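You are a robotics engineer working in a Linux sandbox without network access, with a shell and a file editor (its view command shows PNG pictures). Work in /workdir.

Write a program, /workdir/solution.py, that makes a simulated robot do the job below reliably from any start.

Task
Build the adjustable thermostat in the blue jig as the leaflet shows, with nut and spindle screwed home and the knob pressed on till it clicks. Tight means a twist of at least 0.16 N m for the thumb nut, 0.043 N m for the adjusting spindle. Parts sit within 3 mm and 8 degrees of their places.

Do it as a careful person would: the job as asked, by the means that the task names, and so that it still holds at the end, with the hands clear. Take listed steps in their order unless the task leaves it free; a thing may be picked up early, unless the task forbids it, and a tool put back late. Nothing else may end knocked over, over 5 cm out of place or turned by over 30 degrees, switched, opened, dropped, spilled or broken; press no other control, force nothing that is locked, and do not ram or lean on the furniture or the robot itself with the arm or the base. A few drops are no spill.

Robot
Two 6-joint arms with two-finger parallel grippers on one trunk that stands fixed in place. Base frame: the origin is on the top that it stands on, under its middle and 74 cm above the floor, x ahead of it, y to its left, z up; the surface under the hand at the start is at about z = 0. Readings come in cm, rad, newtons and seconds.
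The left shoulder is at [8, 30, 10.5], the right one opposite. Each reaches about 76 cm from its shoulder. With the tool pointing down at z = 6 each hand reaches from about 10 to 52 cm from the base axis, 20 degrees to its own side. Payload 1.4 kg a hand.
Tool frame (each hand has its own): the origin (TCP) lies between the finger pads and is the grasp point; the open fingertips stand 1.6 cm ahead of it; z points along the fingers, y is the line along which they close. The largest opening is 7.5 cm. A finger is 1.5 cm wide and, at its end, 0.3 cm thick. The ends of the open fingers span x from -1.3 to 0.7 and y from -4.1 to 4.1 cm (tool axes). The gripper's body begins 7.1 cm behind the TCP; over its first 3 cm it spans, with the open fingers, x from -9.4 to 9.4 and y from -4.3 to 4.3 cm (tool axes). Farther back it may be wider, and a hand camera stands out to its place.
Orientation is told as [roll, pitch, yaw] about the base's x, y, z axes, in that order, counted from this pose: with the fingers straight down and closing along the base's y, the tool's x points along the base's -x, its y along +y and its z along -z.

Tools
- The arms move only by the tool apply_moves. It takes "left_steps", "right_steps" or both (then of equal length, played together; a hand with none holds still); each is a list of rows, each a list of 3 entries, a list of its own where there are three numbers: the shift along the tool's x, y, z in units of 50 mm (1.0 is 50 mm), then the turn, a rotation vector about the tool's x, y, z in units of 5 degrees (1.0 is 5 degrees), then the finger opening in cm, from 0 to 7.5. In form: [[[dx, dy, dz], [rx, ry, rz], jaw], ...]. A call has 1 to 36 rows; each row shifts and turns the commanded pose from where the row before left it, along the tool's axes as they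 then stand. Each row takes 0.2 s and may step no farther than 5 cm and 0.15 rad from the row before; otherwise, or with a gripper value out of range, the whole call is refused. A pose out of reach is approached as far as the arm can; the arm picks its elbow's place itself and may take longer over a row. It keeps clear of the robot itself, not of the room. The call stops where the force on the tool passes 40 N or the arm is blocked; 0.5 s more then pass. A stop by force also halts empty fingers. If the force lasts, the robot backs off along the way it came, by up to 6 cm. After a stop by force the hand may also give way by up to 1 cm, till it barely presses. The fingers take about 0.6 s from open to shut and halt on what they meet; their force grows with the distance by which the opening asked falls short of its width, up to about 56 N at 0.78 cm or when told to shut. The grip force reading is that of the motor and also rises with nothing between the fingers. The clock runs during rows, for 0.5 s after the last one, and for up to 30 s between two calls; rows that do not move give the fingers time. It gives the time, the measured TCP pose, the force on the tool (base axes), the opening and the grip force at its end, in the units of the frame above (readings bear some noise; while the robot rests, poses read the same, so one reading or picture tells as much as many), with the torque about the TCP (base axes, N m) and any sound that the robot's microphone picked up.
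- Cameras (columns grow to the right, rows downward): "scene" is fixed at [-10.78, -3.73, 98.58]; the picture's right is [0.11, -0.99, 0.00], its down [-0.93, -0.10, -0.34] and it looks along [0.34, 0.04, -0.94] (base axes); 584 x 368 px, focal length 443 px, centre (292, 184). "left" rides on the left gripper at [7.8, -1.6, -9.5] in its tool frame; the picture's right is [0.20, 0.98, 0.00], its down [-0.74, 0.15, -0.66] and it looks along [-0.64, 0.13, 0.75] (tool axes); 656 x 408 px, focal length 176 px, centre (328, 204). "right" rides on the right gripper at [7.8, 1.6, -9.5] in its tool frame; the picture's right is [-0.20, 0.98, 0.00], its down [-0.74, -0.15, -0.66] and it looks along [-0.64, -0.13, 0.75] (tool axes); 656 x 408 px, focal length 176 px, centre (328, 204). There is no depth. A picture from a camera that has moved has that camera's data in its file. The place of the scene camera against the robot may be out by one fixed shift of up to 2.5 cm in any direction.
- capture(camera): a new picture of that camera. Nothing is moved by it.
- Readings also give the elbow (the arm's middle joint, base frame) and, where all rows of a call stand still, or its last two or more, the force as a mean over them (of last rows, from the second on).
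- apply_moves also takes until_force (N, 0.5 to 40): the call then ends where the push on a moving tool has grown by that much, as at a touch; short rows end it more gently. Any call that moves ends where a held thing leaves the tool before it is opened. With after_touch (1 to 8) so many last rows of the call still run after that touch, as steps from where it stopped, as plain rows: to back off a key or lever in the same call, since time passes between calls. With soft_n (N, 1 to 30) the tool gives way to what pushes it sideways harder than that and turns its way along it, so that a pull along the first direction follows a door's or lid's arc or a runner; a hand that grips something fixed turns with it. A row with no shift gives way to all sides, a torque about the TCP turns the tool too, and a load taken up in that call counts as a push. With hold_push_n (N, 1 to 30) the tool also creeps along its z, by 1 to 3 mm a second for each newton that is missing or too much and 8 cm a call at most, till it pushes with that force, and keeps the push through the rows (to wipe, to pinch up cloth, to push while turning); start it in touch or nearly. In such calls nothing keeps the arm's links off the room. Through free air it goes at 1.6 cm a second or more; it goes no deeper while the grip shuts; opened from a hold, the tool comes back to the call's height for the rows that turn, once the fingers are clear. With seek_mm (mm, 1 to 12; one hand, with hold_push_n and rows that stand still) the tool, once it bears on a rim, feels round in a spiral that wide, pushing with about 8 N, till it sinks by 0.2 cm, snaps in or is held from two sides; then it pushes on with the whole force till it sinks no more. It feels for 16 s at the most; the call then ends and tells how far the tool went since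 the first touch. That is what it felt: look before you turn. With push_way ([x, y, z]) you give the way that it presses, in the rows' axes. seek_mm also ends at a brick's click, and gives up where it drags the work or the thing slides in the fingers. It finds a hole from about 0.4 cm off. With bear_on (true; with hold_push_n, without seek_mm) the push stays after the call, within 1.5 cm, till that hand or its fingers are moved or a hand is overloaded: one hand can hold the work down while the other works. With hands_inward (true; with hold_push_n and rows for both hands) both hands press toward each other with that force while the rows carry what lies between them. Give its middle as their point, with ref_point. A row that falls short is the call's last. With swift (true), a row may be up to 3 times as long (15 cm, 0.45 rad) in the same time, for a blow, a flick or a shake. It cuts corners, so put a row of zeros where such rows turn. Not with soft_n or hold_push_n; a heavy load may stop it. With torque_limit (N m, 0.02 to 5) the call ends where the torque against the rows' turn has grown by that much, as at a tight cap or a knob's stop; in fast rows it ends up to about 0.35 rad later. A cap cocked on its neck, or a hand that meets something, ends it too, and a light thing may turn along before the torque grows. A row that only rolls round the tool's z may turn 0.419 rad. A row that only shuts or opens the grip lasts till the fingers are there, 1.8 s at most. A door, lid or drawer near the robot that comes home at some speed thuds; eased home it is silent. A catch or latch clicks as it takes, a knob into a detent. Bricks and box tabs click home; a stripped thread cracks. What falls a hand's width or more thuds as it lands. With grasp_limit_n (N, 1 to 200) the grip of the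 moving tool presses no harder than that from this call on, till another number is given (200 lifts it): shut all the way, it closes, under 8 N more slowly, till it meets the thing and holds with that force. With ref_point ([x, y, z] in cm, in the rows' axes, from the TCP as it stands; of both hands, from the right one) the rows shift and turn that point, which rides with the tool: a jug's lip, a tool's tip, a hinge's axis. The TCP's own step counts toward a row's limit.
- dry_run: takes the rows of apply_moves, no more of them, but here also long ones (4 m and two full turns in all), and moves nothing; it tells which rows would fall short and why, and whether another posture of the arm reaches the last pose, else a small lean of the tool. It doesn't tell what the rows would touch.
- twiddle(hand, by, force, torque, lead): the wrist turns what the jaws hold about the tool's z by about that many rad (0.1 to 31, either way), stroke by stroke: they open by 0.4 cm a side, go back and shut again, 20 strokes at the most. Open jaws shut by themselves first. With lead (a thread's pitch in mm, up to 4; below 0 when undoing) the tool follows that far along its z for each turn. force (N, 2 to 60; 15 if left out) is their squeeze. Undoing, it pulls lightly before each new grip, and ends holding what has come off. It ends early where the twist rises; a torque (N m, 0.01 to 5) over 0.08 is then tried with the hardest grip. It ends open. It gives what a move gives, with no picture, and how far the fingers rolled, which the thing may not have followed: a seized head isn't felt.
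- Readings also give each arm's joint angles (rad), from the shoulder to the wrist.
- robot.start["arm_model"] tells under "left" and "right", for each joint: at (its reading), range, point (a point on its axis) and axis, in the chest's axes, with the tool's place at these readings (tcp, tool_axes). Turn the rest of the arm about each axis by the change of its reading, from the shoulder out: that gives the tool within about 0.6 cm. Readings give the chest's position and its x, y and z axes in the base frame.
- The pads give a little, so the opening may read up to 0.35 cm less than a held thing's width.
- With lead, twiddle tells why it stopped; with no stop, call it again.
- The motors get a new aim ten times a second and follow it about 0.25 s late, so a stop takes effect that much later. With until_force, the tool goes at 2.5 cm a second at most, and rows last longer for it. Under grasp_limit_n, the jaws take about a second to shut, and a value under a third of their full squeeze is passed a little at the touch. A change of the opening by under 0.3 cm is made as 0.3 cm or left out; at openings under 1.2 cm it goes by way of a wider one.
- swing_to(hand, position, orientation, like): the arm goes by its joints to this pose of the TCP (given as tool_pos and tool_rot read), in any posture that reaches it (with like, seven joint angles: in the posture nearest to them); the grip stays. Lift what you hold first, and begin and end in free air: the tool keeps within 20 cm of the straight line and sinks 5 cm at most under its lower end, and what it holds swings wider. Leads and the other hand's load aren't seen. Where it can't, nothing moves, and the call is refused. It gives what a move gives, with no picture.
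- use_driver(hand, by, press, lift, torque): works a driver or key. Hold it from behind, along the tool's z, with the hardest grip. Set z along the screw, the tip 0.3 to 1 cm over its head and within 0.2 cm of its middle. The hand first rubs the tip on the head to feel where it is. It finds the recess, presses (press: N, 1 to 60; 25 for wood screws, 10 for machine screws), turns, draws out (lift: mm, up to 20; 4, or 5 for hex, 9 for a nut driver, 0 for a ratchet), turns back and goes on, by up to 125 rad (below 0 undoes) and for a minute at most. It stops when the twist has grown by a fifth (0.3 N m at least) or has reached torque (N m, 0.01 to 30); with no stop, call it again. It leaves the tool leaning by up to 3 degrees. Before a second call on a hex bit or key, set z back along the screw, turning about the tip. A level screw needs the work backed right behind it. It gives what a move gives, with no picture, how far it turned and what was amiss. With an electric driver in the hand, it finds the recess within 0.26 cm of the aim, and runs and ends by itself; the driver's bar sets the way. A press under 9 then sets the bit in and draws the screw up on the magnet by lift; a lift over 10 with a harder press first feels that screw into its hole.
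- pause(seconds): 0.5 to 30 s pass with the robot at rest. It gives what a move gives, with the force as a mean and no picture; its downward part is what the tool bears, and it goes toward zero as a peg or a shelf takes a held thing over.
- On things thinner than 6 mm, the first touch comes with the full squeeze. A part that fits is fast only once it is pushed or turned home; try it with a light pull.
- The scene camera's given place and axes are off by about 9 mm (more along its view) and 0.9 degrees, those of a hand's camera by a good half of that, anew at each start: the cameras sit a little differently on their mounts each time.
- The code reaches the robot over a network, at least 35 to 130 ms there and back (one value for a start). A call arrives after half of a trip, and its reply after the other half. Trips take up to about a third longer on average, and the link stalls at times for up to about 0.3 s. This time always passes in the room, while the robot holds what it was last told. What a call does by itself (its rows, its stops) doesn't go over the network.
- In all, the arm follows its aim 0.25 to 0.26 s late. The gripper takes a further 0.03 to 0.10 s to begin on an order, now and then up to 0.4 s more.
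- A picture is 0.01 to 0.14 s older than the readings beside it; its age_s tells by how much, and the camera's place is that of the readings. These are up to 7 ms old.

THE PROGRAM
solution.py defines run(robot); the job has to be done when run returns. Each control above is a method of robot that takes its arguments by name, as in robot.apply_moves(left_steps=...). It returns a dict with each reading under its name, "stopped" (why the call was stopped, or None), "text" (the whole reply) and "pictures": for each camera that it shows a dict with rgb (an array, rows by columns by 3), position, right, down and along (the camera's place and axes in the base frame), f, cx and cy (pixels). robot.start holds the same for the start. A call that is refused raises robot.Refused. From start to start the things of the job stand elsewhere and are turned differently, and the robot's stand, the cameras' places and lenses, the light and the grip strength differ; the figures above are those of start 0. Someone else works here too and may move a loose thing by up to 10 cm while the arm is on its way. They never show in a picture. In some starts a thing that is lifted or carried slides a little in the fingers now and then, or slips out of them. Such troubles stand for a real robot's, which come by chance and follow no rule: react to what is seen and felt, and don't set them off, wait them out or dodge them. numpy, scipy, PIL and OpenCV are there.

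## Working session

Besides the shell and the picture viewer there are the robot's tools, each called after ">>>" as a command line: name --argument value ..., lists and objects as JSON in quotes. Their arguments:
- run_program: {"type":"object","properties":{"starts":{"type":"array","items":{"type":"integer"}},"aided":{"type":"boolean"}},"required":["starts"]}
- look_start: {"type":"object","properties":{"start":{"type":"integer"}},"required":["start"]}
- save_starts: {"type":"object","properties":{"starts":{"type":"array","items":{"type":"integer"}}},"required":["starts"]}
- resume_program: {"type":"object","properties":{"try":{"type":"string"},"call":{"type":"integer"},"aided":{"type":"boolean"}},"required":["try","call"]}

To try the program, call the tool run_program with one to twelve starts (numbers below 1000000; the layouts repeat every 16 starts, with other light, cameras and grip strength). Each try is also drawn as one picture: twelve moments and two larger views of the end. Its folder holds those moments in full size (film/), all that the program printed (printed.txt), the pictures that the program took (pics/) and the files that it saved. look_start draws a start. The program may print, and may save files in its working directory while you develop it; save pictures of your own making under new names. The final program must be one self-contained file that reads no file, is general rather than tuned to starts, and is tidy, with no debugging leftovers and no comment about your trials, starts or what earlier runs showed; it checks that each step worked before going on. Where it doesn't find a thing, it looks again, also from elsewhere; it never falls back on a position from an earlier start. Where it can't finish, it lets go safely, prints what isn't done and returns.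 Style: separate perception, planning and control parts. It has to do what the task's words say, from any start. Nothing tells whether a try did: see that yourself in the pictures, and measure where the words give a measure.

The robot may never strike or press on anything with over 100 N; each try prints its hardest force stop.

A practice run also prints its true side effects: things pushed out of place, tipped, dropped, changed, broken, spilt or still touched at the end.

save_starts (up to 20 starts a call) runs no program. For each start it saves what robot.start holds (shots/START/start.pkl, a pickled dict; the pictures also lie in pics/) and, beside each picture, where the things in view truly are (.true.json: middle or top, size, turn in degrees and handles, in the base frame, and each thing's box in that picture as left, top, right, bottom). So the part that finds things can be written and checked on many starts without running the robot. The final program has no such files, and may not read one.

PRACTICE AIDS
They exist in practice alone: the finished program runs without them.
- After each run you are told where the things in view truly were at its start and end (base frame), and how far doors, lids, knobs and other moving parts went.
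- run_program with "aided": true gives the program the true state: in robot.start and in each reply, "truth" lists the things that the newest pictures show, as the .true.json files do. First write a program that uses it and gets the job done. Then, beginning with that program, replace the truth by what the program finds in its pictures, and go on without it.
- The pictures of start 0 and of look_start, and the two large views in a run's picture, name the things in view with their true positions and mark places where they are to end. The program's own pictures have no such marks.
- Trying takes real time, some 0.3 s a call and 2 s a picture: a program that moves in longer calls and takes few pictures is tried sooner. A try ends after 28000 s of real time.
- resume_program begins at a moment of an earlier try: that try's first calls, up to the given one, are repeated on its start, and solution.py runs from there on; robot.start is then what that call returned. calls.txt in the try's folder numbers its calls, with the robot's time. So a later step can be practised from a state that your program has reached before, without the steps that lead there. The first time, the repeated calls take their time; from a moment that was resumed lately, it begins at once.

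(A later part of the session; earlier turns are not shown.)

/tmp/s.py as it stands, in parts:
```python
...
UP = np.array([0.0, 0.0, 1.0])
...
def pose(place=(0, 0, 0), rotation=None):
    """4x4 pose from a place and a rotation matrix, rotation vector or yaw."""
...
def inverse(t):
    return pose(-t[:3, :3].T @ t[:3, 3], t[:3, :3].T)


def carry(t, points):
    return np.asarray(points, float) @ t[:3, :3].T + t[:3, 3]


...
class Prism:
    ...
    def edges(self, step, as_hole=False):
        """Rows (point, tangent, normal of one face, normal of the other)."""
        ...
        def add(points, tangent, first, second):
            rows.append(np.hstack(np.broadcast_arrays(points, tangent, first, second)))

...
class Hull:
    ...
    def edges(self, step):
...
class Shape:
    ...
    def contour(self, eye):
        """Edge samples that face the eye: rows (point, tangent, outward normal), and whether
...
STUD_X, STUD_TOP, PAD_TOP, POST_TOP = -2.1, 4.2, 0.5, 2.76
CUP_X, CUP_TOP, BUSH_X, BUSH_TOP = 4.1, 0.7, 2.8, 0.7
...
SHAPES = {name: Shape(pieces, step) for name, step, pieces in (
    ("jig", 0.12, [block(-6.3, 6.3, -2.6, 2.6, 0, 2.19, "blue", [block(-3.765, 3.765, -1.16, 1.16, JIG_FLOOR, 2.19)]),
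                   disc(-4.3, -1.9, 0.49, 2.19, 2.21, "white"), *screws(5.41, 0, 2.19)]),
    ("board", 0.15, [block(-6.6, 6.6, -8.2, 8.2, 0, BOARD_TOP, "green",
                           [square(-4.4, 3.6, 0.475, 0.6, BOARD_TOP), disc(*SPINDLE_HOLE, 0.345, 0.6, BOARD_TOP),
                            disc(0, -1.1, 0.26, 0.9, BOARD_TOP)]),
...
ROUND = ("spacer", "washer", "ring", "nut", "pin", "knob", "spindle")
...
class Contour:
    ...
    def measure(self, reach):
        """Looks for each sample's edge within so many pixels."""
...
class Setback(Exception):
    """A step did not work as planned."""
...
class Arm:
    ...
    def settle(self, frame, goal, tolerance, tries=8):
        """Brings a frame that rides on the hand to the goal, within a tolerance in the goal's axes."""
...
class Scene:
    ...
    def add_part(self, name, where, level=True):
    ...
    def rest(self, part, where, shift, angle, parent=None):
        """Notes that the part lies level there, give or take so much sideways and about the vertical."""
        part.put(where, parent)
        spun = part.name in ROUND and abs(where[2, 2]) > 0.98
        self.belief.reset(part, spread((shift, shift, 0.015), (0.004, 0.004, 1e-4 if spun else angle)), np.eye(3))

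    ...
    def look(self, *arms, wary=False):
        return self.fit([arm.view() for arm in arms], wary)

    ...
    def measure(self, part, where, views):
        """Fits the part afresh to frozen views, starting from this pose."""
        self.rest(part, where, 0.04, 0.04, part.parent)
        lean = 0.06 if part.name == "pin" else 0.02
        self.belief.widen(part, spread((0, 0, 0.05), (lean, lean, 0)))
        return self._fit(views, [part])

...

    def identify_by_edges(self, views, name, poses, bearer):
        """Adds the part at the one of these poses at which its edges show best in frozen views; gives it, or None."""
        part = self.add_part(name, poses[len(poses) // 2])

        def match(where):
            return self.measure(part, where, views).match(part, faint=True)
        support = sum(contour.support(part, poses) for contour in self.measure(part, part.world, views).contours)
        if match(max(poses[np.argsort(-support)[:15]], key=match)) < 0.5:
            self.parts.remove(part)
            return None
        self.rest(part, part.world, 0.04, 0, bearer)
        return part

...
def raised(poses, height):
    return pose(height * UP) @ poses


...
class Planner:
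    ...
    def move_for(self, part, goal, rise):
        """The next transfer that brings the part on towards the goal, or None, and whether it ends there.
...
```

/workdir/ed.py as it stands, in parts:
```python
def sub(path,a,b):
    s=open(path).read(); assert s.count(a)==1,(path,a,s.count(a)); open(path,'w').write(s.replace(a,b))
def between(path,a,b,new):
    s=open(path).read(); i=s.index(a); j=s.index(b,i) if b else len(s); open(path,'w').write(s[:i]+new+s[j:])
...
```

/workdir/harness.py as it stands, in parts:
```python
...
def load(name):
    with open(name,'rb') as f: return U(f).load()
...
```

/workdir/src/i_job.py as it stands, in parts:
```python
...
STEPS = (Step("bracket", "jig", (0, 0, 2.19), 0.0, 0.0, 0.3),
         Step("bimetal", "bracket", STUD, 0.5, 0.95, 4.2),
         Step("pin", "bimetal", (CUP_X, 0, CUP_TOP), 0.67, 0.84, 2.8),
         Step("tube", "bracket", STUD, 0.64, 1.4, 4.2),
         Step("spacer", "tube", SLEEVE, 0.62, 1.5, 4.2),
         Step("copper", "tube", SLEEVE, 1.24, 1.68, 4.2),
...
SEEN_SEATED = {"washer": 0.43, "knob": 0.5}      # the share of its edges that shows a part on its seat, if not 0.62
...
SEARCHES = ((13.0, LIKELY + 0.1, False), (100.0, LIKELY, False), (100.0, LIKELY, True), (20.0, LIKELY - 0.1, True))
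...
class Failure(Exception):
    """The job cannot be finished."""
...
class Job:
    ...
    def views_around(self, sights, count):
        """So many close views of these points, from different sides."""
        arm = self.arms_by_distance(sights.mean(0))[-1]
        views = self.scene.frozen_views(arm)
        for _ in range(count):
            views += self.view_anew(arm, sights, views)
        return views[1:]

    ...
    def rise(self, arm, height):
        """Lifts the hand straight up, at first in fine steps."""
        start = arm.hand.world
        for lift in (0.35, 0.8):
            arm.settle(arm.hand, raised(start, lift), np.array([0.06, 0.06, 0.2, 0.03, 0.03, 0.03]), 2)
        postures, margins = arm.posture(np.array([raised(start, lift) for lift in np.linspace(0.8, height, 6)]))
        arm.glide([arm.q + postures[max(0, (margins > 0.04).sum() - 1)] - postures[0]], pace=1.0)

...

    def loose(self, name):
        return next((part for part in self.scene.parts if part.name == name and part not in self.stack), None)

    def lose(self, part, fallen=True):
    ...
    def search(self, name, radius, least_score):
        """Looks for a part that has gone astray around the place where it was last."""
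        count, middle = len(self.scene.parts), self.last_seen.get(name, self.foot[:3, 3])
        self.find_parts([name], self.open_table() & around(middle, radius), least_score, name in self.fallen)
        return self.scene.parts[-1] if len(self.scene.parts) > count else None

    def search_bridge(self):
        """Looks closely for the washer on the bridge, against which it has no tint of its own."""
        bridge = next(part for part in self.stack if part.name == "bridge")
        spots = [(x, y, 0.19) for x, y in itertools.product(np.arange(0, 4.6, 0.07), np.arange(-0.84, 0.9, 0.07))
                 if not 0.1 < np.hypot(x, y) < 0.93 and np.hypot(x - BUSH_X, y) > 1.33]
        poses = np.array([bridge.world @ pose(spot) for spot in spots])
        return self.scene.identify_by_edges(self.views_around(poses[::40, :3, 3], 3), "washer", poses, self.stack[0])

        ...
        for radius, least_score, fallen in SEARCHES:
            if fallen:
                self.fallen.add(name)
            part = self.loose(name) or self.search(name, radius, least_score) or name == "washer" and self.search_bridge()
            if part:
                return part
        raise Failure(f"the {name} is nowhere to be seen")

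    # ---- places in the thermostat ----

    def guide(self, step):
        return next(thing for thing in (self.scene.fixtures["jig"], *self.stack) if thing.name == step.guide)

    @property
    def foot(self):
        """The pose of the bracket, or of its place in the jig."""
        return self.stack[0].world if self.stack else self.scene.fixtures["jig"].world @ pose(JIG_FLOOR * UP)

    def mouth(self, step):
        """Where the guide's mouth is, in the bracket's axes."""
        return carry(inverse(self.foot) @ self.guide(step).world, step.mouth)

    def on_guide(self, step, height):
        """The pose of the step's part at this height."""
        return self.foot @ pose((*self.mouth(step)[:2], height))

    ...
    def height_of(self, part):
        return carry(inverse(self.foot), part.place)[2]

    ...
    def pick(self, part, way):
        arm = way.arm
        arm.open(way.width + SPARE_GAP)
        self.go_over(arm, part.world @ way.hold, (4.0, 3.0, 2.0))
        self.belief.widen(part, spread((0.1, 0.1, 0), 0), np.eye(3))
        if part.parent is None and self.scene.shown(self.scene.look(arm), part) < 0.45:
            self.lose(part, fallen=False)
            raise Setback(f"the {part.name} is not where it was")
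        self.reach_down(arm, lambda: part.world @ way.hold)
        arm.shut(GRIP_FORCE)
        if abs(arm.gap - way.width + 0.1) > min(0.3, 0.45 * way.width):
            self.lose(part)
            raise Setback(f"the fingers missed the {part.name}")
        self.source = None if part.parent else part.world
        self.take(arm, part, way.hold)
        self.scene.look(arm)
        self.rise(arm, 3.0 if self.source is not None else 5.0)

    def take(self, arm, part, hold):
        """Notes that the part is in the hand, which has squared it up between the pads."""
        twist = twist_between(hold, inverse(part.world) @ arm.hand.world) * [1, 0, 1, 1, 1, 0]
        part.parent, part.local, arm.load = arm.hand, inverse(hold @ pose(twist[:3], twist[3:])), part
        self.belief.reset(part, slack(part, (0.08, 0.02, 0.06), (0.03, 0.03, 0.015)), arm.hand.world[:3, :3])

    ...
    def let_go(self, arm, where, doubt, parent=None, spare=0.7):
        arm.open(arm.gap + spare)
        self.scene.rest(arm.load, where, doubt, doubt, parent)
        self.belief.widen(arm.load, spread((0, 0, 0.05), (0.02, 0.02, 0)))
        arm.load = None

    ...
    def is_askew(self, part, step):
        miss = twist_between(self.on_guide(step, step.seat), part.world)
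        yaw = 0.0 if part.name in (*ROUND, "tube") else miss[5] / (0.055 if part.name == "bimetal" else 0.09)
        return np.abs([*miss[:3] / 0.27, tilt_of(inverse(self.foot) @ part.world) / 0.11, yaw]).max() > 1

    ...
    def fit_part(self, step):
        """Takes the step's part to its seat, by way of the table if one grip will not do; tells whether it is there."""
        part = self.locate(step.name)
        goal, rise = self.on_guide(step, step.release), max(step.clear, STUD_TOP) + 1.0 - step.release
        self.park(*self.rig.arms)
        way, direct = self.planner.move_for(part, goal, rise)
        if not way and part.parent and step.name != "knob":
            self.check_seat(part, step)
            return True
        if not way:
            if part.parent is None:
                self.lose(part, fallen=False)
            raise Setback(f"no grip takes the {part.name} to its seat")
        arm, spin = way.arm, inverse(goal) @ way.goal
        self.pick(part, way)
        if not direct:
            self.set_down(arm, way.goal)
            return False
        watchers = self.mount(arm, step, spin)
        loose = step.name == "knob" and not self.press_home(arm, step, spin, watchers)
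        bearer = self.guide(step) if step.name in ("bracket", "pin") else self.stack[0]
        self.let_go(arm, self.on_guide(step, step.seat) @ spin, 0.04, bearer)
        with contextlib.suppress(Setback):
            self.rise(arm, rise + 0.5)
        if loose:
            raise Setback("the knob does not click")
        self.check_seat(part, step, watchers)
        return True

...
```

View /tmp/a.png

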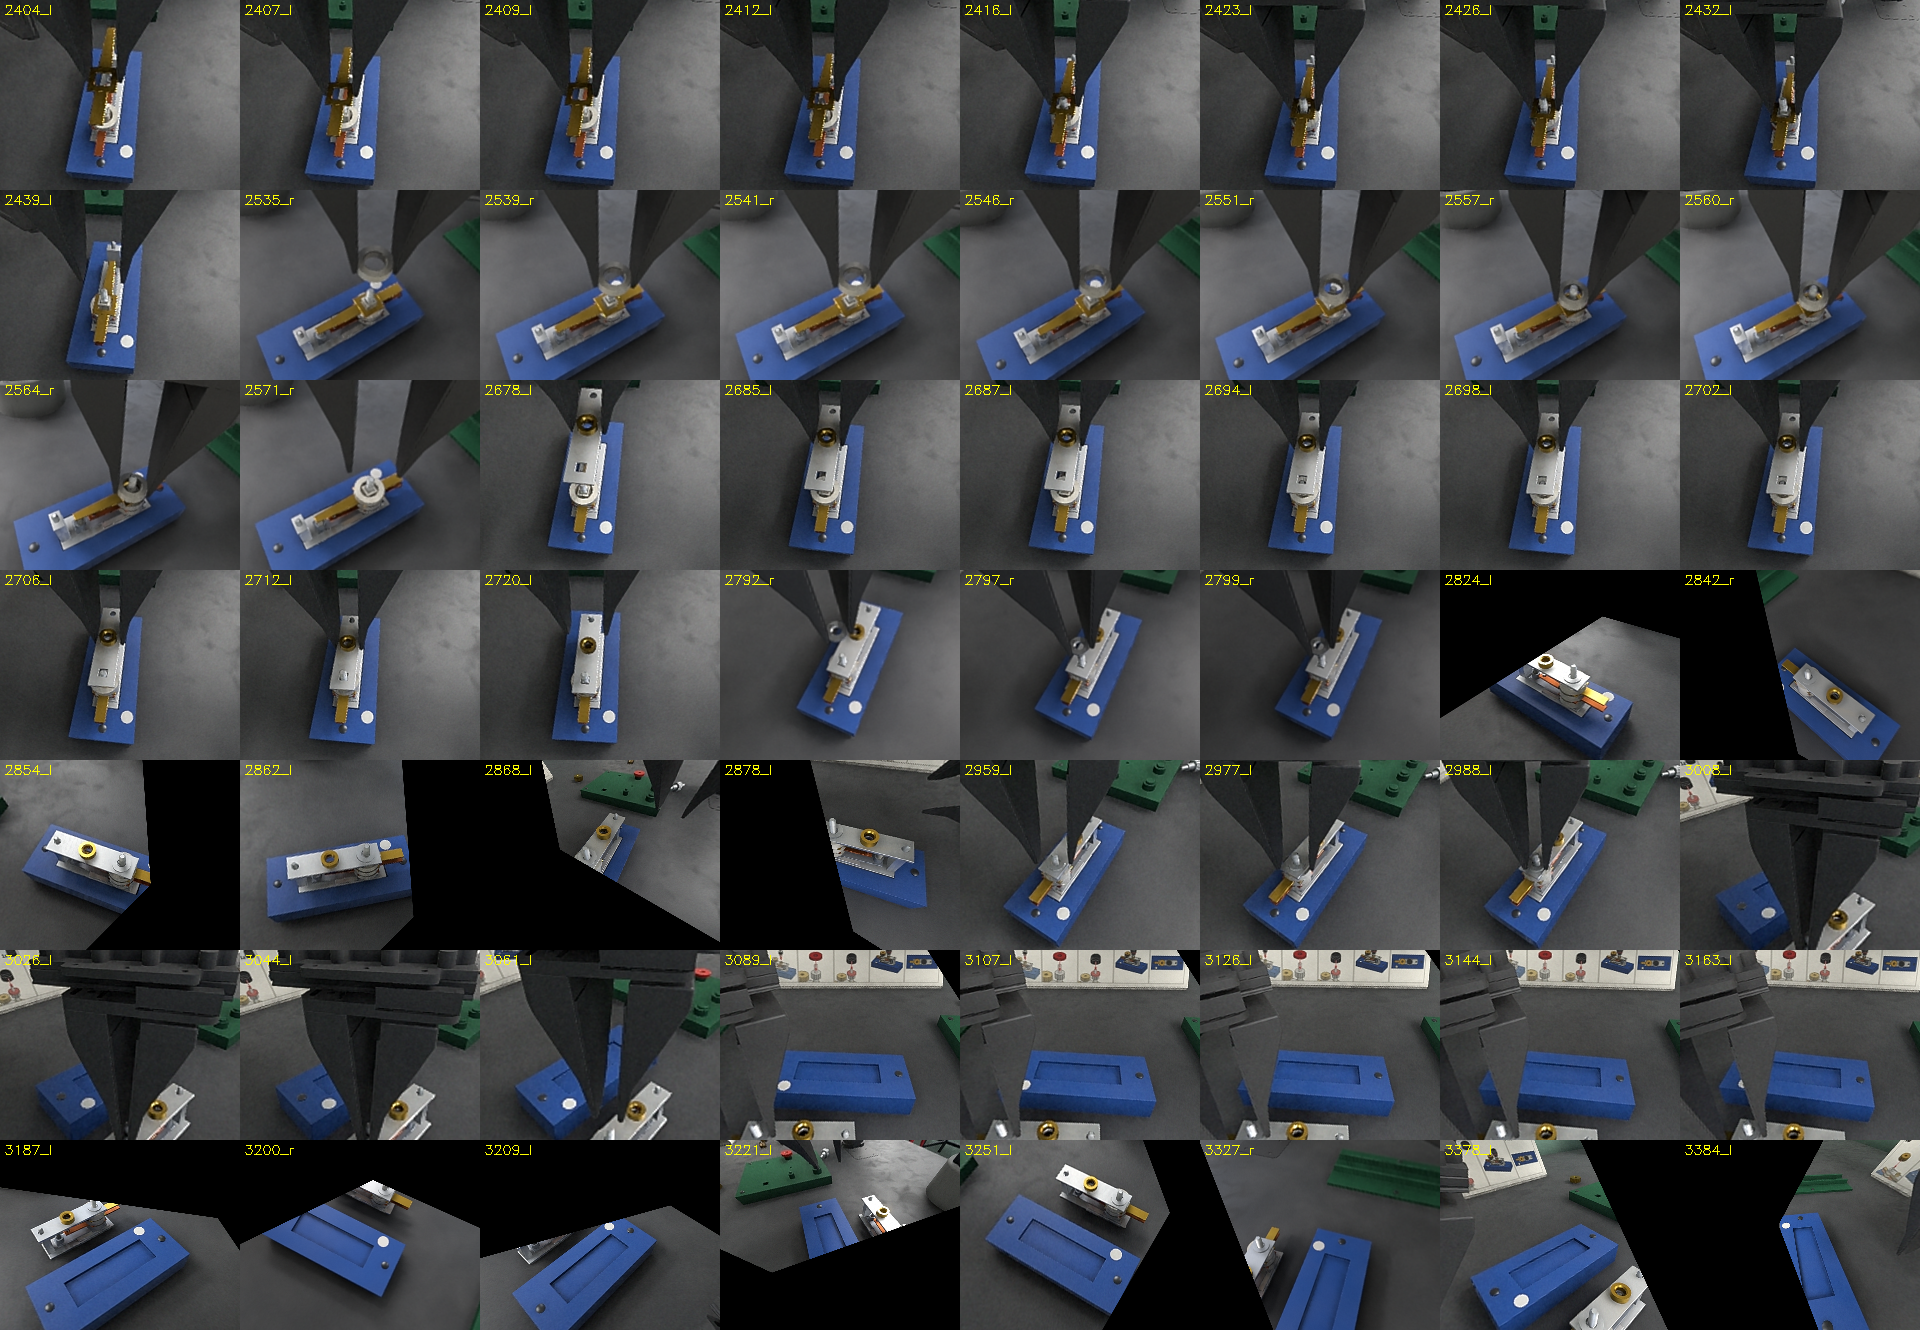

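```bash
cd /workdir && WH='(320,260)' N=6 RMAX=40 ./py strip.py /tmp/a.png runs/049_start87 22.5 3 5 2797 3010 1 40; awk '$1>2985 && $1<3012' runs/049_start87/calls.txt | tr '\n' ';'
```

```text
22 [2797, 2798, 2799, 2800, 2824, 2838, 2842, 2846, 2854, 2858, 2862, 2863, 2868, 2873, 2955, 2959, 2968, 2977, 2986, 2988, 2998, 3008]
2986 1824.8 s capture;2987 1826.5 s apply_moves;2988 1827.5 s apply_moves;2989 1828.5 s apply_moves;2990 1829.5 s apply_moves;2991 1830.5 s apply_moves;2992 1832.2 s apply_moves;2993 1832.3 s capture;2994 1833.7 s apply_moves;2995 1834.7 s apply_moves;2996 1835.7 s apply_moves;2997 1837.9 s apply_moves;2998 1838.0 s dry_run;2999 1843.5 s apply_moves;3000 1844.3 s swing_to;3001 1844.4 s dry_run;3002 1844.7 s dry_run;3003 1844.9 s dry_run;3004 1845.0 s dry_run;3005 1845.2 s dry_run;3006 1845.5 s dry_run;3007 1845.7 s dry_run;3008 1847.4 s apply_moves;3009 1847.5 s dry_run;3010 1854.5 s apply_moves;3011 1855.2 s swing_to;
```

View /tmp/a.png

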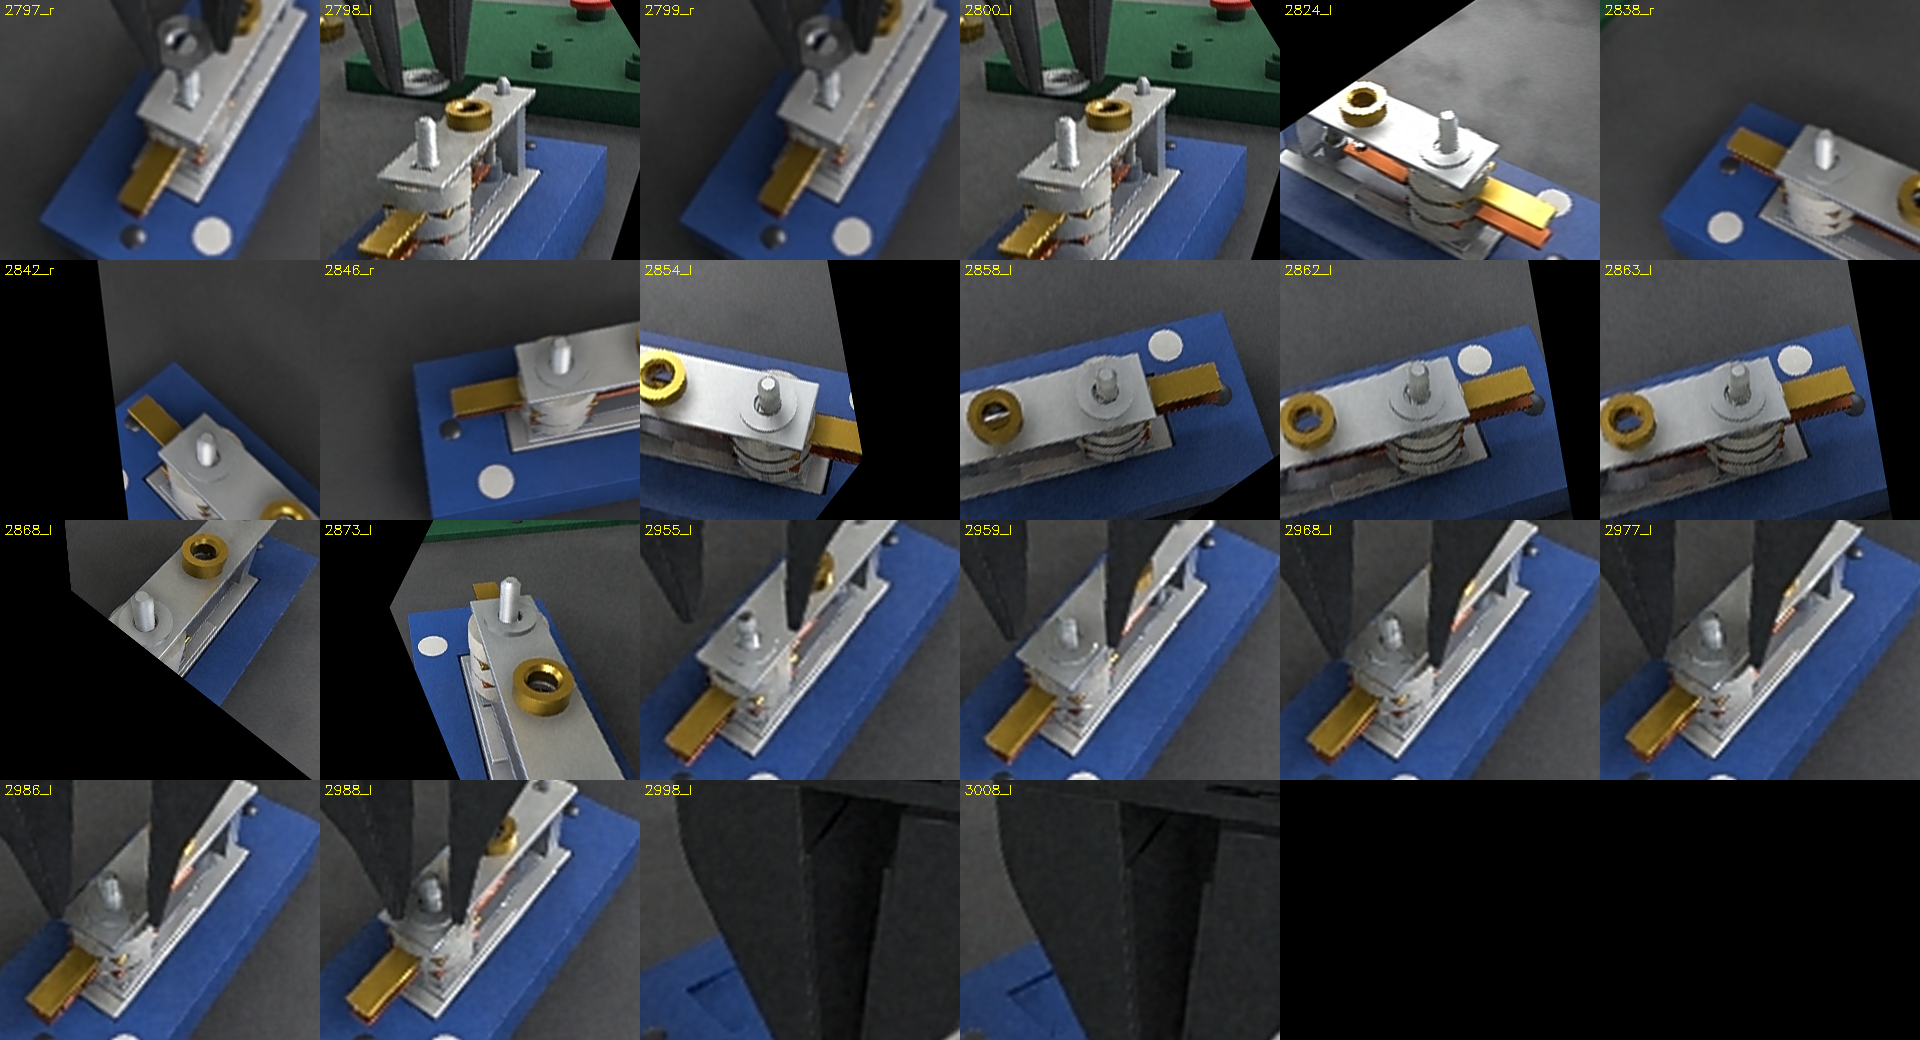

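```bash
cd /workdir && sed -n 175,374p src/h_plan.py
```

```text
        gaps = self._gaps(carry_all(arm.hand_pose(postures), points), self._things(), 2 * ROUTE_MARGIN)
        return np.minimum(gaps.min(-1), self._arm_room(arm, postures))

    def _hand_room(self, hand, width, things):
        """The room around a hand at work, shut and open; parts of it that are far from the tips need more."""
        gaps = (round(width, 1), round(width + SPARE_GAP, 1))
        points = np.vstack([hand_points(gap) for gap in gaps])
        outer = clearances(self._gaps(carry(hand, points), things, 2.0), points).min()
        near = [carry(inverse(hand) @ thing.world, thing.shape.edges[::2, :3]) for thing in things
                if np.linalg.norm(thing.middle - hand[:3, 3]) < thing.shape.radius + 7]
        return min(outer, *(finger_room(np.vstack(near), gap) for gap in gaps)) if near else outer

    # ---- grips ----

    @staticmethod
    def _is_allowed(arm, hand):
        """Whether the robot lets the hand work there, with some play towards the arm's own foot."""
        nearer = pose(0.8 * unit((arm.foot.place - hand[:3, 3]) * [1, 1, 0]) - 0.4 * UP) @ hand
        return arm.may_take(arm.posture(nearer)[0])

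    def _best_stance(self, arm, grip, part, places, rise):
        hands, things, best = places @ grip.hand, self._things(part), None
        postures, margins = arm.posture(np.array([hands, raised(hands, rise)]))
        steep = hands[:, 2, 2] < hands[:, 2, 2].min() + 0.015
        usable = np.flatnonzero((margins.min(0) > 0.045) & steep)
        if not len(usable):
            return None
        room = self._arm_room(arm, postures, [PARKED]).min(0)
        ease = np.minimum(margins.min(0), 0.3) - 0.04 * np.abs(postures[0, :, 5]) + 0.08 * np.minimum(room - 4.0, 0)
        ease -= self.whim * self.random.random(len(ease))
        for k in sorted(usable, key=lambda k: -ease[k]):
            if room[k] < -2.5 or (best and ease[k] + 0.8 < best[0] + 0.02):
                continue
            touching, hovering = (self._hand_room(raised(hands[k], lift), grip.width, things) for lift in (0.0, 0.5))
            sights = carry(places[k], part.shape.edges[::8, :3])
            seen = in_sight(things, carry(hands[k], arm.camera.local[:3, 3]) - 3.0 * UP, sights).mean()
            merit = ease[k] + 1.5 * min(touching, 0.2) + min(hovering, 0.5) - 1.5 * (1 - seen)
            if part.name in PLATES:
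                heels = carry(hands[k], [(PAD_HEEL, side * grip.width / 2, TIP) for side in (1, -1)])
                merit += 2.0 * min(self._gaps(heels, [self.scene.fixtures["rack"]], 1.0).min() - 0.15, 0)
            if touching > -0.11 and hovering > 0.12 and (best is None or merit > best[0]):
                if room[k] > 5.5 or self._is_allowed(arm, hands[k]):
                    best = (merit, places[k])
        return best

    def _stance(self, arm, grip, part, where, rise):
        """The best spin of the part at this pose to work at with this grip, as (merit, pose), or None."""
        key = (arm.side, grip.hand.tobytes(), where.tobytes())
        if key not in self.stances:
            self.stances[key] = self._best_stance(arm, grip, part, where @ spins_of(part.name), rise)
        return self.stances[key]

    def _transfer(self, part, start, goal, rise, purpose="fit"):
        """The best way to take the part from its start to the goal in one grip, or None."""
        grips, best = grips_between(part.name, levelling(start), levelling(goal), purpose), None
        for grip, arm in itertools.product(grips, self.scene.rig.arms):
            if best and 2.2 - grip.flaw < best.merit:
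                break
            pick = self._stance(arm, grip, part, start, 2.0)
            place = pick and self._stance(arm, grip, part, goal, rise)
            if place and (best is None or pick[0] + place[0] - grip.flaw > best.merit):
                spin = inverse(start) @ pick[1]
                best = Transfer(pick[0] + place[0] - grip.flaw, arm, spin @ grip.hand, grip.width, place[1] @ inverse(spin))
        return best

    def free_spots(self, part, rest, near):
        """Poses of the part on the open table, resting like this, roughly in the order of their distance from a point."""
        rest = pose(-carry(rest, part.shape.middle) * [1, 1, 0]) @ rest
        taken = footprint([*self._things(part), self.scene.trunk]) | (self.scene.to_strangers < 3)
        cells = CELLS[~grown(taken, part.shape.radius + 2.5) & (CELLS[..., 0] > 10) & (CELLS[..., 0] < 45)]
        order = np.argsort(np.linalg.norm(cells - near[:2], axis=1) * self.random.uniform(1, 4, len(cells)))
        return (pose((*cell, 0), self.random.uniform(-np.pi, np.pi)) @ rest for cell in cells[order[:40]])

    def _righting(self, part, start, near):
        """A transfer to the table that leaves the part nearer to upright once it has toppled, or None."""
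        for rest, end_tilt in releases_for(part.name):
            if end_tilt < tilt_of(start) - 0.7 and grips_between(part.name, levelling(start), levelling(rest), "shift"):
                options = (self._transfer(part, start, spot, 2.0, "shift") for spot in self.free_spots(part, rest, near))
                options = list(itertools.islice(filter(None, options), 3))
                if options:
                    return max(options, key=lambda way: way.merit)
        return None

    def move_for(self, part, goal, rise):
        """The next transfer that brings the part on towards the goal, or None, and whether it ends there.

        If one grip will not do, the part is first righted, or shifted to a spot from which it goes on."""
        self.stances, near, options = {}, (2 * goal[:3, 3] + part.place) / 3, []
        attitude = attitude_of(part.name, part.world)
        tumbled = attitude in TUMBLES.get(part.name, [])
        way = self._transfer(part, part.world, goal, rise)
        if way:
            return way, True
        way = self._righting(part, part.world, near) if tumbled else None
        if way:
            return way, False
        for spot in self.free_spots(part, stencil(part.name, attitude).rest, near):
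            first = self._transfer(part, part.world, spot, 2.0, "shift")
            second = first and (self._transfer(part, spot, goal, rise) or tumbled and self._righting(part, spot, near))
            if second:
                options.append((first.merit + 2 * second.merit, first))
            if len(options) > 2:
                break
        return max(options, key=lambda option: option[0])[1] if options else None, False

    def pinch(self, part, where):
        """The best hold that brings a part in line with this pose by shutting on it, or None."""
        self.stances = {}
        return self._transfer(part, where, where, 4.0, "straighten")

    def stroke(self, hand):
        """The arm that can best roll round this upright hand's axis, and the hand's turns in a clockwise stroke."""
        options = []
        for arm in self.scene.rig.arms:
            outward = hand[:2, 3] - arm.foot.place[:2]
            angles = yaw_of(hand @ pose(rotation=TOOL_DOWN)) - np.arctan2(*outward[::-1]) + np.linspace(-1.9, 1.9, 17)
            turns = np.array([pose(rotation=angle) for angle in angles])
            margins = arm.posture(np.array([hand @ turns, raised(hand @ turns, 1.0)]))[1].min(0)
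            options.append((np.minimum(margins, 0.3).sum() - 10 * (margins.min() < 0.04), arm, turns))
        return max(options, key=lambda option: option[0])[1:]

    # ---- viewpoints ----

    def viewpoint(self, arm, sights, distances, elevations, merit=None, company=()):
        """A route to a posture from which the arm's camera sees these points well, or None.

        `company` are poses that the other hand is going to take meanwhile."""
        count, uniform, target, other = 12000, self.random.uniform, sights.mean(0), self.scene.rig.other(arm)
        azimuth, elevation = uniform(-np.pi, np.pi, count), uniform(*elevations, count)
        towards = np.c_[np.cos(elevation) * np.cos(azimuth), np.cos(elevation) * np.sin(azimuth), np.sin(elevation)]
        eyes = target + towards * uniform(*distances, count)[:, None]
        leans = Rotation.from_rotvec(self.random.normal(0, 0.45, (count, 3)) * [1, 1, 0]).as_matrix()
        cameras = np.tile(np.eye(4), (count, 1, 1))
        cameras[:, :3, :3] = leans @ turns_about(UP, uniform(-np.pi, np.pi, count)) @ TOOL_DOWN @ arm.camera.local[:3, :3]
        cameras[:, :3, 3] = eyes
        x, y, depth = np.einsum("na,nab->bn", target - eyes, cameras[:, :3, :3])
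        hands = cameras @ inverse(arm.camera.local)
        postures, margins = arm.posture(hands)
        in_front = (hands[:, 0, 3] > 2.0) & (np.abs(postures[:, 0]) < 1.9)
        framed = (np.abs(x) < 1.2 * depth) & (np.abs(y) < 0.75 * depth)
        past_hand = (y < -0.4 * depth) | (np.abs(x) > (0.75 + 0.04 * arm.gap) * depth + 0.55 * y)
        usable = np.flatnonzero(in_front & framed & past_hand & (margins > 0.06))
        worth = -0.05 * np.linalg.norm(eyes - target, axis=1) - 0.03 * depth - 0.08 * np.abs(postures - arm.q).max(1)
        worth = worth + (merit(towards) if merit else 0)
        theirs = [other.q] + [other.posture(hand)[0] for hand in company]
        usable = usable[self._arm_room(arm, postures[usable], theirs) > ROUTE_MARGIN]
        usable = usable[np.argsort(-worth[usable])[:400]]
        usable = usable[self.room(arm, postures[usable]) > ROUTE_MARGIN][:60] if len(usable) else usable
        standing = self._things() + [self.scene.trunk, *other.links, other.foot]
        moments = [standing + other.solids_at(hand) for hand in company or [other.hand.world]]
        for k in usable:
            local, own = carry(inverse(cameras[k]), sights), arm.solids_at(hands[k])
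            shown = (np.abs(local[:, :2]) < [1.6, 1.0] * local[:, 2:]).all(1) & in_sight(own, eyes[k], sights)
            worth[k] += 3.0 * np.mean([shown & in_sight(solids, eyes[k], sights) for solids in moments])
        for k in usable[np.argsort(-worth[usable])[:8]]:
            if "no clear posture" not in arm.objection(postures[k:k + 1]):
                route = self.route(arm, postures[k], 15)
                if route:
                    return route
        return None

    # ---- routes ----

    def _is_clear(self, arm, stations, margin):
        postures = np.vstack([np.linspace(a, b, int(np.abs(b - a) @ LEVERS / 2.0) + 2) for a, b in zip(stations, stations[1:])])
        tips = arm.hand_pose(postures)[:, :3, 3]
        room, needed = self.room(arm, postures), margin
        for end in (0, -1):
            spare = min(0.7 * room[end], room[end] - 0.1) - 0.3 * (ROUTE_MARGIN - margin)
            needed = np.minimum(needed, spare + 0.1 * margin * np.linalg.norm(tips - tips[end], axis=1))
        ease = arm.kinematics.margin(postures)
        if (room < needed).any() or ease.min() < min(ease[0], ease[-1], 0.03) - 0.01:
            return False
        return not arm.objection(postures[np.linspace(1, len(postures) - 1, 24).astype(int)])

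    def route(self, arm, goal, tries=150, margin=ROUTE_MARGIN):
        """Postures that lead the arm to the goal posture: straight, over the top, or by a random way."""
        start, back, limits = arm.q, -SHOULDER, arm.kinematics.range
        ways = [[start + back * lift] * (lift > 0) + [goal + back * sink] * (sink > 0)
                for lift, sink in itertools.product((0, 0.12, 0.25, 0.45), repeat=2)]
        ways.sort(key=lambda way: np.linalg.norm(np.diff([start, *way, goal], axis=0), axis=1).sum())
        for size in np.linspace(0.15, 0.7, tries):
            lift, sink = self.random.choice((0.1, 0.25), 2)
            between = (start + goal) / 2 + back * 0.4 + self.random.normal(0, size, 6)
            ways.append([start + back * lift, np.clip(between, limits[:, 0] + 0.15, limits[:, 1] - 0.15), goal + back * sink])
        for way in ways:
            route = [*(np.clip(q, limits[:, 0] + 0.05, limits[:, 1] - 0.05) for q in way), goal]
            if self._is_clear(arm, [start, *route], margin):
                return route
        return None

    def way_out(self, arm):
        """A nearby posture with more room, which the arm reaches without coming nearer to anything; or None."""
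        steps = self.random.normal(0, 0.07, (120, 1, 6)) * [1, 1, 1, 1.5, 1.5, 1]
        postures = arm.q + steps * np.array([0.0, 0.3, 0.65, 1.0])[:, None]
        room = np.minimum(self.room(arm, postures), 20 * arm.kinematics.margin(postures))
        for k in np.argsort(-room[:, -1])[:15]:
            if room[k].min() > room[k, 0] - 0.1 and not arm.objection(postures[k, 1:]):
                return postures[k, -1]
        return None
```

```bash
cd /workdir && cat > e_tmp.py <<'EOF'
from ed import *
sub(G,'''    def identify_by_edges(self, views, name, poses, bearer):''','''    def identify_by_edges(self, views, name, poses, bearer, least_match):''')
sub(G,'''        part = self.add_part(name, poses[len(poses) // 2])

        def match(where):
            return self.measure(part, where, views).match(part, faint=True)
        support = sum(contour.support(part, poses) for contour in self.measure(part, part.world, views).contours)
        if match(max(poses[np.argsort(-support)[:15]], key=match)) < 0.5:
            self.parts.remove(part)
            return None
        self.rest(part, part.world, 0.04, 0, bearer)
''','''        part = self.add_part(name, poses[len(poses) // 2])

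        def match(where):
            return self.measure(part, where, views).match(part, faint=True)
        support = sum(contour.support(part, poses) for contour in self.measure(part, part.world, views).contours)
        if match(max(poses[np.argsort(-support)[:15]], key=match)) < least_match:
            self.parts.remove(part)
            return None
        self.rest(part, part.world, 0.04, 0.02, bearer)
''')
sub(I,'''    def loose(self, name):
        return next((part for part in self.scene.parts if part.name == name and part not in self.stack), None)
''','''    def is_missing(self, name):
        return sum(part.name == name for part in self.scene.parts) < sum(step.name == name for step in STEPS)
''')
between(I,'''    def search_bridge(self):''','''    # ---- places in the thermostat ----''','''    def search_guide(self, step):
        """Looks closely whether a part that was last seen over its guide has fallen onto it."""
        seat, shape = self.on_guide(step, step.seat), SHAPES[step.name]
        if np.linalg.norm((self.last_seen.get(step.name, np.inf) - carry(seat, shape.middle))[:2]) > 2.5:
            return None
        heights = np.linspace(step.seat, max(self.mouth(step)[2], step.release), 45)
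        yaws = [0.0] if step.name in ROUND else np.linspace(-0.5, 0.5, 41)
        poses = np.array([seat @ pose((height - step.seat) * UP, yaw) for height in heights for yaw in yaws])
        views = self.views_around(carry(seat, shape.edges[::len(shape.edges) // 20, :3]), 3)
        return self.scene.identify_by_edges(views, step.name, poses, self.bearer(step), max(SEEN_SEATED.get(step.name, 0.62), 0.5))

    def search_bridge(self):
        """Looks closely for the washer on the bridge, against which it has no tint of its own."""
        bridge = next(part for part in self.stack if part.name == "bridge")
        spots = [(x, y, 0.19) for x, y in itertools.product(np.arange(0, 4.6, 0.07), np.arange(-0.84, 0.9, 0.07))
                 if not 0.1 < np.hypot(x, y) < 0.93 and np.hypot(x - BUSH_X, y) > 1.33]
        poses = np.array([bridge.world @ pose(spot) for spot in spots])
        return self.scene.identify_by_edges(self.views_around(poses[::40, :3, 3], 3), "washer", poses, self.stack[0], 0.5)

    def locate(self, step):
        """The step's loose part that is nearest to the work; a missing one is searched for, farther and farther."""
        name = step.name
        for radius, least_score, fallen in SEARCHES:
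            if not self.is_missing(name):
                break
            if fallen:
                self.fallen.add(name)
            if not (self.search_guide(step) or self.search(name, radius, least_score)) and name == "washer":
                self.search_bridge()
        loose = [part for part in self.scene.parts if part.name == name and part not in self.stack]
        if not loose:
            raise Failure(f"the {name} is nowhere to be seen")
        return min(loose, key=lambda part: np.linalg.norm(part.place - self.foot[:3, 3]))

''')
sub(I,'''    @property
    def foot(self):''','''    def bearer(self, step):
        """The thing with which the step's part moves once it is on its guide."""
        return self.guide(step) if step.name in ("bracket", "pin") else self.stack[0]

    @property
    def foot(self):''')
sub(I,'''        part = self.locate(step.name)
''','''        part = self.locate(step)
''')
sub(I,'''        way, direct = self.planner.move_for(part, goal, rise)
        if not way and part.parent and step.name != "knob":
''','''        way, direct = self.planner.move_for(part, goal, rise)
        if part.parent and step.name != "knob" and not (way and self.is_askew(part, step)):
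''')
sub(I,'''        bearer = self.guide(step) if step.name in ("bracket", "pin") else self.stack[0]
        self.let_go(arm, self.on_guide(step, step.seat) @ spin, 0.04, bearer)
''','''        self.let_go(arm, self.on_guide(step, step.seat) @ spin, 0.04, self.bearer(step))
''')
sub(I,'''        self.source = None if part.parent else part.world
        self.take(arm, part, way.hold)
        self.scene.look(arm)
        self.rise(arm, 3.0 if self.source is not None else 5.0)
''','''        bearer, on_work = part.parent, (np.abs(carry(inverse(self.foot), part.place)[:2]) < (4.0, 1.2)).all()
        self.source = None if on_work else part.world
        self.take(arm, part, way.hold)
        self.scene.look(arm)
        if on_work and self.stack:
            self.draw_off(arm, bearer)
        self.rise(arm, 3.0)

    def draw_off(self, arm, bearer):
        """Lifts the load off the thermostat little by little; if the rest comes along, all of it is put back."""
        part, start, shown = arm.load, arm.load.world, self.scene.look(arm).match(*self.stack, faint=True)
        tolerance = np.array([0.05, 0.05, 0.1, 0.03, 0.03, 0.03])
        for lift in np.arange(0.4, max(STUD_TOP - self.height_of(part), 0.5) + 0.6, 0.5):
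            arm.settle(part, raised(start, lift), tolerance, 4)
            if self.scene.look(arm).match(*self.stack, faint=True) < 0.65 * shown:
                arm.settle(part, start, tolerance)
                self.let_go(arm, start, 0.1, bearer)
                raise Setback(f"the {part.name} does not come off by itself")
''')
EOF
./py e_tmp.py; grep -n "self.loose(\|\.loose(" src/*.py harness.py sol_*.py; python3 build.py /tmp/s.py && python3 lint.py /tmp/s.py | head -3; sed -n '/def search_guide/,/places in the/p' src/i_job.py | tail -8; cat sol_pinch.py sol_full.py rep.sh; sed -n '/def settle/,/def push/p' src/f_arm.py; sed -n '/def open/,$p' src/f_arm.py
```

```text
once: ['run']
undefined: ['reason', 'refusal', 'setback']
long lines 1 131
            if not (self.search_guide(step) or self.search(name, radius, least_score)) and name == "washer":
                self.search_bridge()
        loose = [part for part in self.scene.parts if part.name == name and part not in self.stack]
        if not loose:
            raise Failure(f"the {name} is nowhere to be seen")
        return min(loose, key=lambda part: np.linalg.norm(part.place - self.foot[:3, 3]))

    # ---- places in the thermostat ----
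import sys; sys.path.insert(0,'/workdir')
from harness import *
def run(robot):
    robot=start(robot); job=Job(robot); rnd=np.random.default_rng(int(abs(robot.start['left_tool_pos'][0])*100))
    cp=Job.check_pin; n={'pin':0,'drop':0}
    def check_pin(s):
        r=cp(s); n['pin']+=1; log('PINOFF',f'{r:.2f}',near_truth(s.stack[1])); return 1.0 if n['pin']<=2 else r
    Job.check_pin=check_pin
    wrap_method(Arm,'open',lambda s,r,dt,g:g<1.7 and log('open',g,s.gap,ROBOT[0].last[s.side+'_grasp_force']))
    wrap_method(Scene,'identify_by_edges',lambda s,r,dt,*a:log('EDGES',r and (r.middle,near_truth(r))))
    lo=Job.lower
    def lower(s,arm,step,goal,watchers):
        if step.name=='washer' and n['drop']<DROPS:
            n['drop']+=1; d=s.foot[:3,:3]@[1.3,rnd.uniform(-.3,.3),0]
            for h in (4.5,3.7): arm.settle(arm.load,pose(d)@goal(h),np.array([.06,.06,.1,.04,.04,.2]))
            arm.open(arm.gap+.4); s.lose(arm.load); arm.load=None; log('DROPPED',d)
            raise Mishap('dropped for a test')
        return lo(s,arm,step,goal,watchers)
    Job.lower=lower
    try:
        job.set_up(); job.take_stock()
        for step in STEPS[:NSTEPS]: job.carry_out(step)
        log('SHIFTED',job.shifted(),np.max([np.abs(twist_between(job.seats[p],job.in_jig(p))) for p in job.stack],0),loud=True)
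    except Exception: log(traceback.format_exc()[-300:],loud=True)
    log('END',len(job.stack),loud=True)
    job.withdraw()
    log('FINAL',[(NAMES[t['name']],t['centre'],t['yaw'],t['tilt']) for k,t in robot.truth.items() if t['name'] in NAMES and 'spacer' not in t['name']])
NSTEPS=11; DROPS=1
import sys; sys.path.insert(0,'/workdir')
from harness import *
def run(robot):
    robot=start(robot); job=Job(robot)
    try:
        job.set_up(); job.take_stock()
        for step in STEPS[:NSTEPS]: job.carry_out(step)
        log('SHIFTED',job.shifted(),np.max([np.abs(twist_between(job.seats[p],job.in_jig(p))) for p in job.stack],0),loud=True)
    except Exception: log(traceback.format_exc()[-600:],loud=True)
    log('END',len(job.stack),[f'{a.backlash*1e3:.1f}' for a in job.rig.arms],loud=True)
    job.withdraw()
    log('FINAL',[(NAMES[t['name']],t['centre'],t['yaw'],t['tilt']) for k,t in robot.truth.items() if t['name'] in NAMES and 'spacer' not in t['name']])
NSTEPS=15
for r in runs/$1_*; do echo "== ${r#runs/} $(grep -c . $r/calls.txt) calls; lowers: $(grep "LOWER" $r/log.txt | awk '$5=="False"{print $4}' | sort | uniq -c | awk '{printf "%s:%s ",$2,$1}')"; grep "RECOVER\|HOOKERROR" $r/log.txt | cut -c1-130 | head -${2:-6}; done
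    def settle(self, frame, goal, tolerance, tries=8):
        """Brings a frame that rides on the hand to the goal, within a tolerance in the goal's axes."""
        for _ in range(tries):
            miss = miss_of(frame, goal)
            if (np.abs(miss) < tolerance).all():
                return True
            step = self._best_step(frame, goal[:3, :3], miss, tolerance)
            step[0] += (step[0] != 0) * self.backlash * (np.sign(step[0]) + self.lag)
            if np.abs(step).max() < 0.025:
                self._pulse(step)
            else:
                self.glide([self.q + step], pace=0.6)
        return bool((np.abs(miss_of(frame, goal)) < tolerance).all())

    def open(self, gap):
        self.jaw = min(gap, MAX_GAP)
        self._send([self.q - SAG])

    def shut(self, force):
        self.jaw = 0.0
        self._send([self.q - SAG] * 3, grasp_limit_n=force)


def miss_of(frame, goal):
    """The shift and turn, in the goal's axes, that the frame lacks."""
    return -twist_between(goal, frame.world)


class Rig:
    """The robot with both its arms, which follow every reading."""

    def __init__(self, robot, belief):
        self.robot, self.belief, self.sounds = robot, belief, []
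        self.arms = [Arm(self, side) for side in ("left", "right")]

    def call(self, control, **arguments):
        try:
            reply = getattr(self.robot, control)(**arguments)
        except self.robot.Refused as refusal:
            raise Balk(f"the robot refused a move: {refusal}") from None
        if reply.get("heard"):
            self.sounds.append(str(reply["heard"]))
        return reply

    def move(self, control, **arguments):
        reply = self.call(control, **arguments)
        for arm in self.arms:
            arm.absorb(reply)
        return reply

    def other(self, arm):
        return self.arms[1 - self.arms.index(arm)]
    def open(self, gap):
        self.jaw = min(gap, MAX_GAP)
        self._send([self.q - SAG])

    def shut(self, force):
        self.jaw = 0.0
        self._send([self.q - SAG] * 3, grasp_limit_n=force)


def miss_of(frame, goal):
    """The shift and turn, in the goal's axes, that the frame lacks."""
    return -twist_between(goal, frame.world)


class Rig:
    """The robot with both its arms, which follow every reading."""

    def __init__(self, robot, belief):
        self.robot, self.belief, self.sounds = robot, belief, []
        self.arms = [Arm(self, side) for side in ("left", "right")]

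    def call(self, control, **arguments):
        try:
            reply = getattr(self.robot, control)(**arguments)
        except self.robot.Refused as refusal:
            raise Balk(f"the robot refused a move: {refusal}") from None
        if reply.get("heard"):
            self.sounds.append(str(reply["heard"]))
        return reply

    def move(self, control, **arguments):
        reply = self.call(control, **arguments)
        for arm in self.arms:
            arm.absorb(reply)
        return reply

    def other(self, arm):
        return self.arms[1 - self.arms.index(arm)]
```

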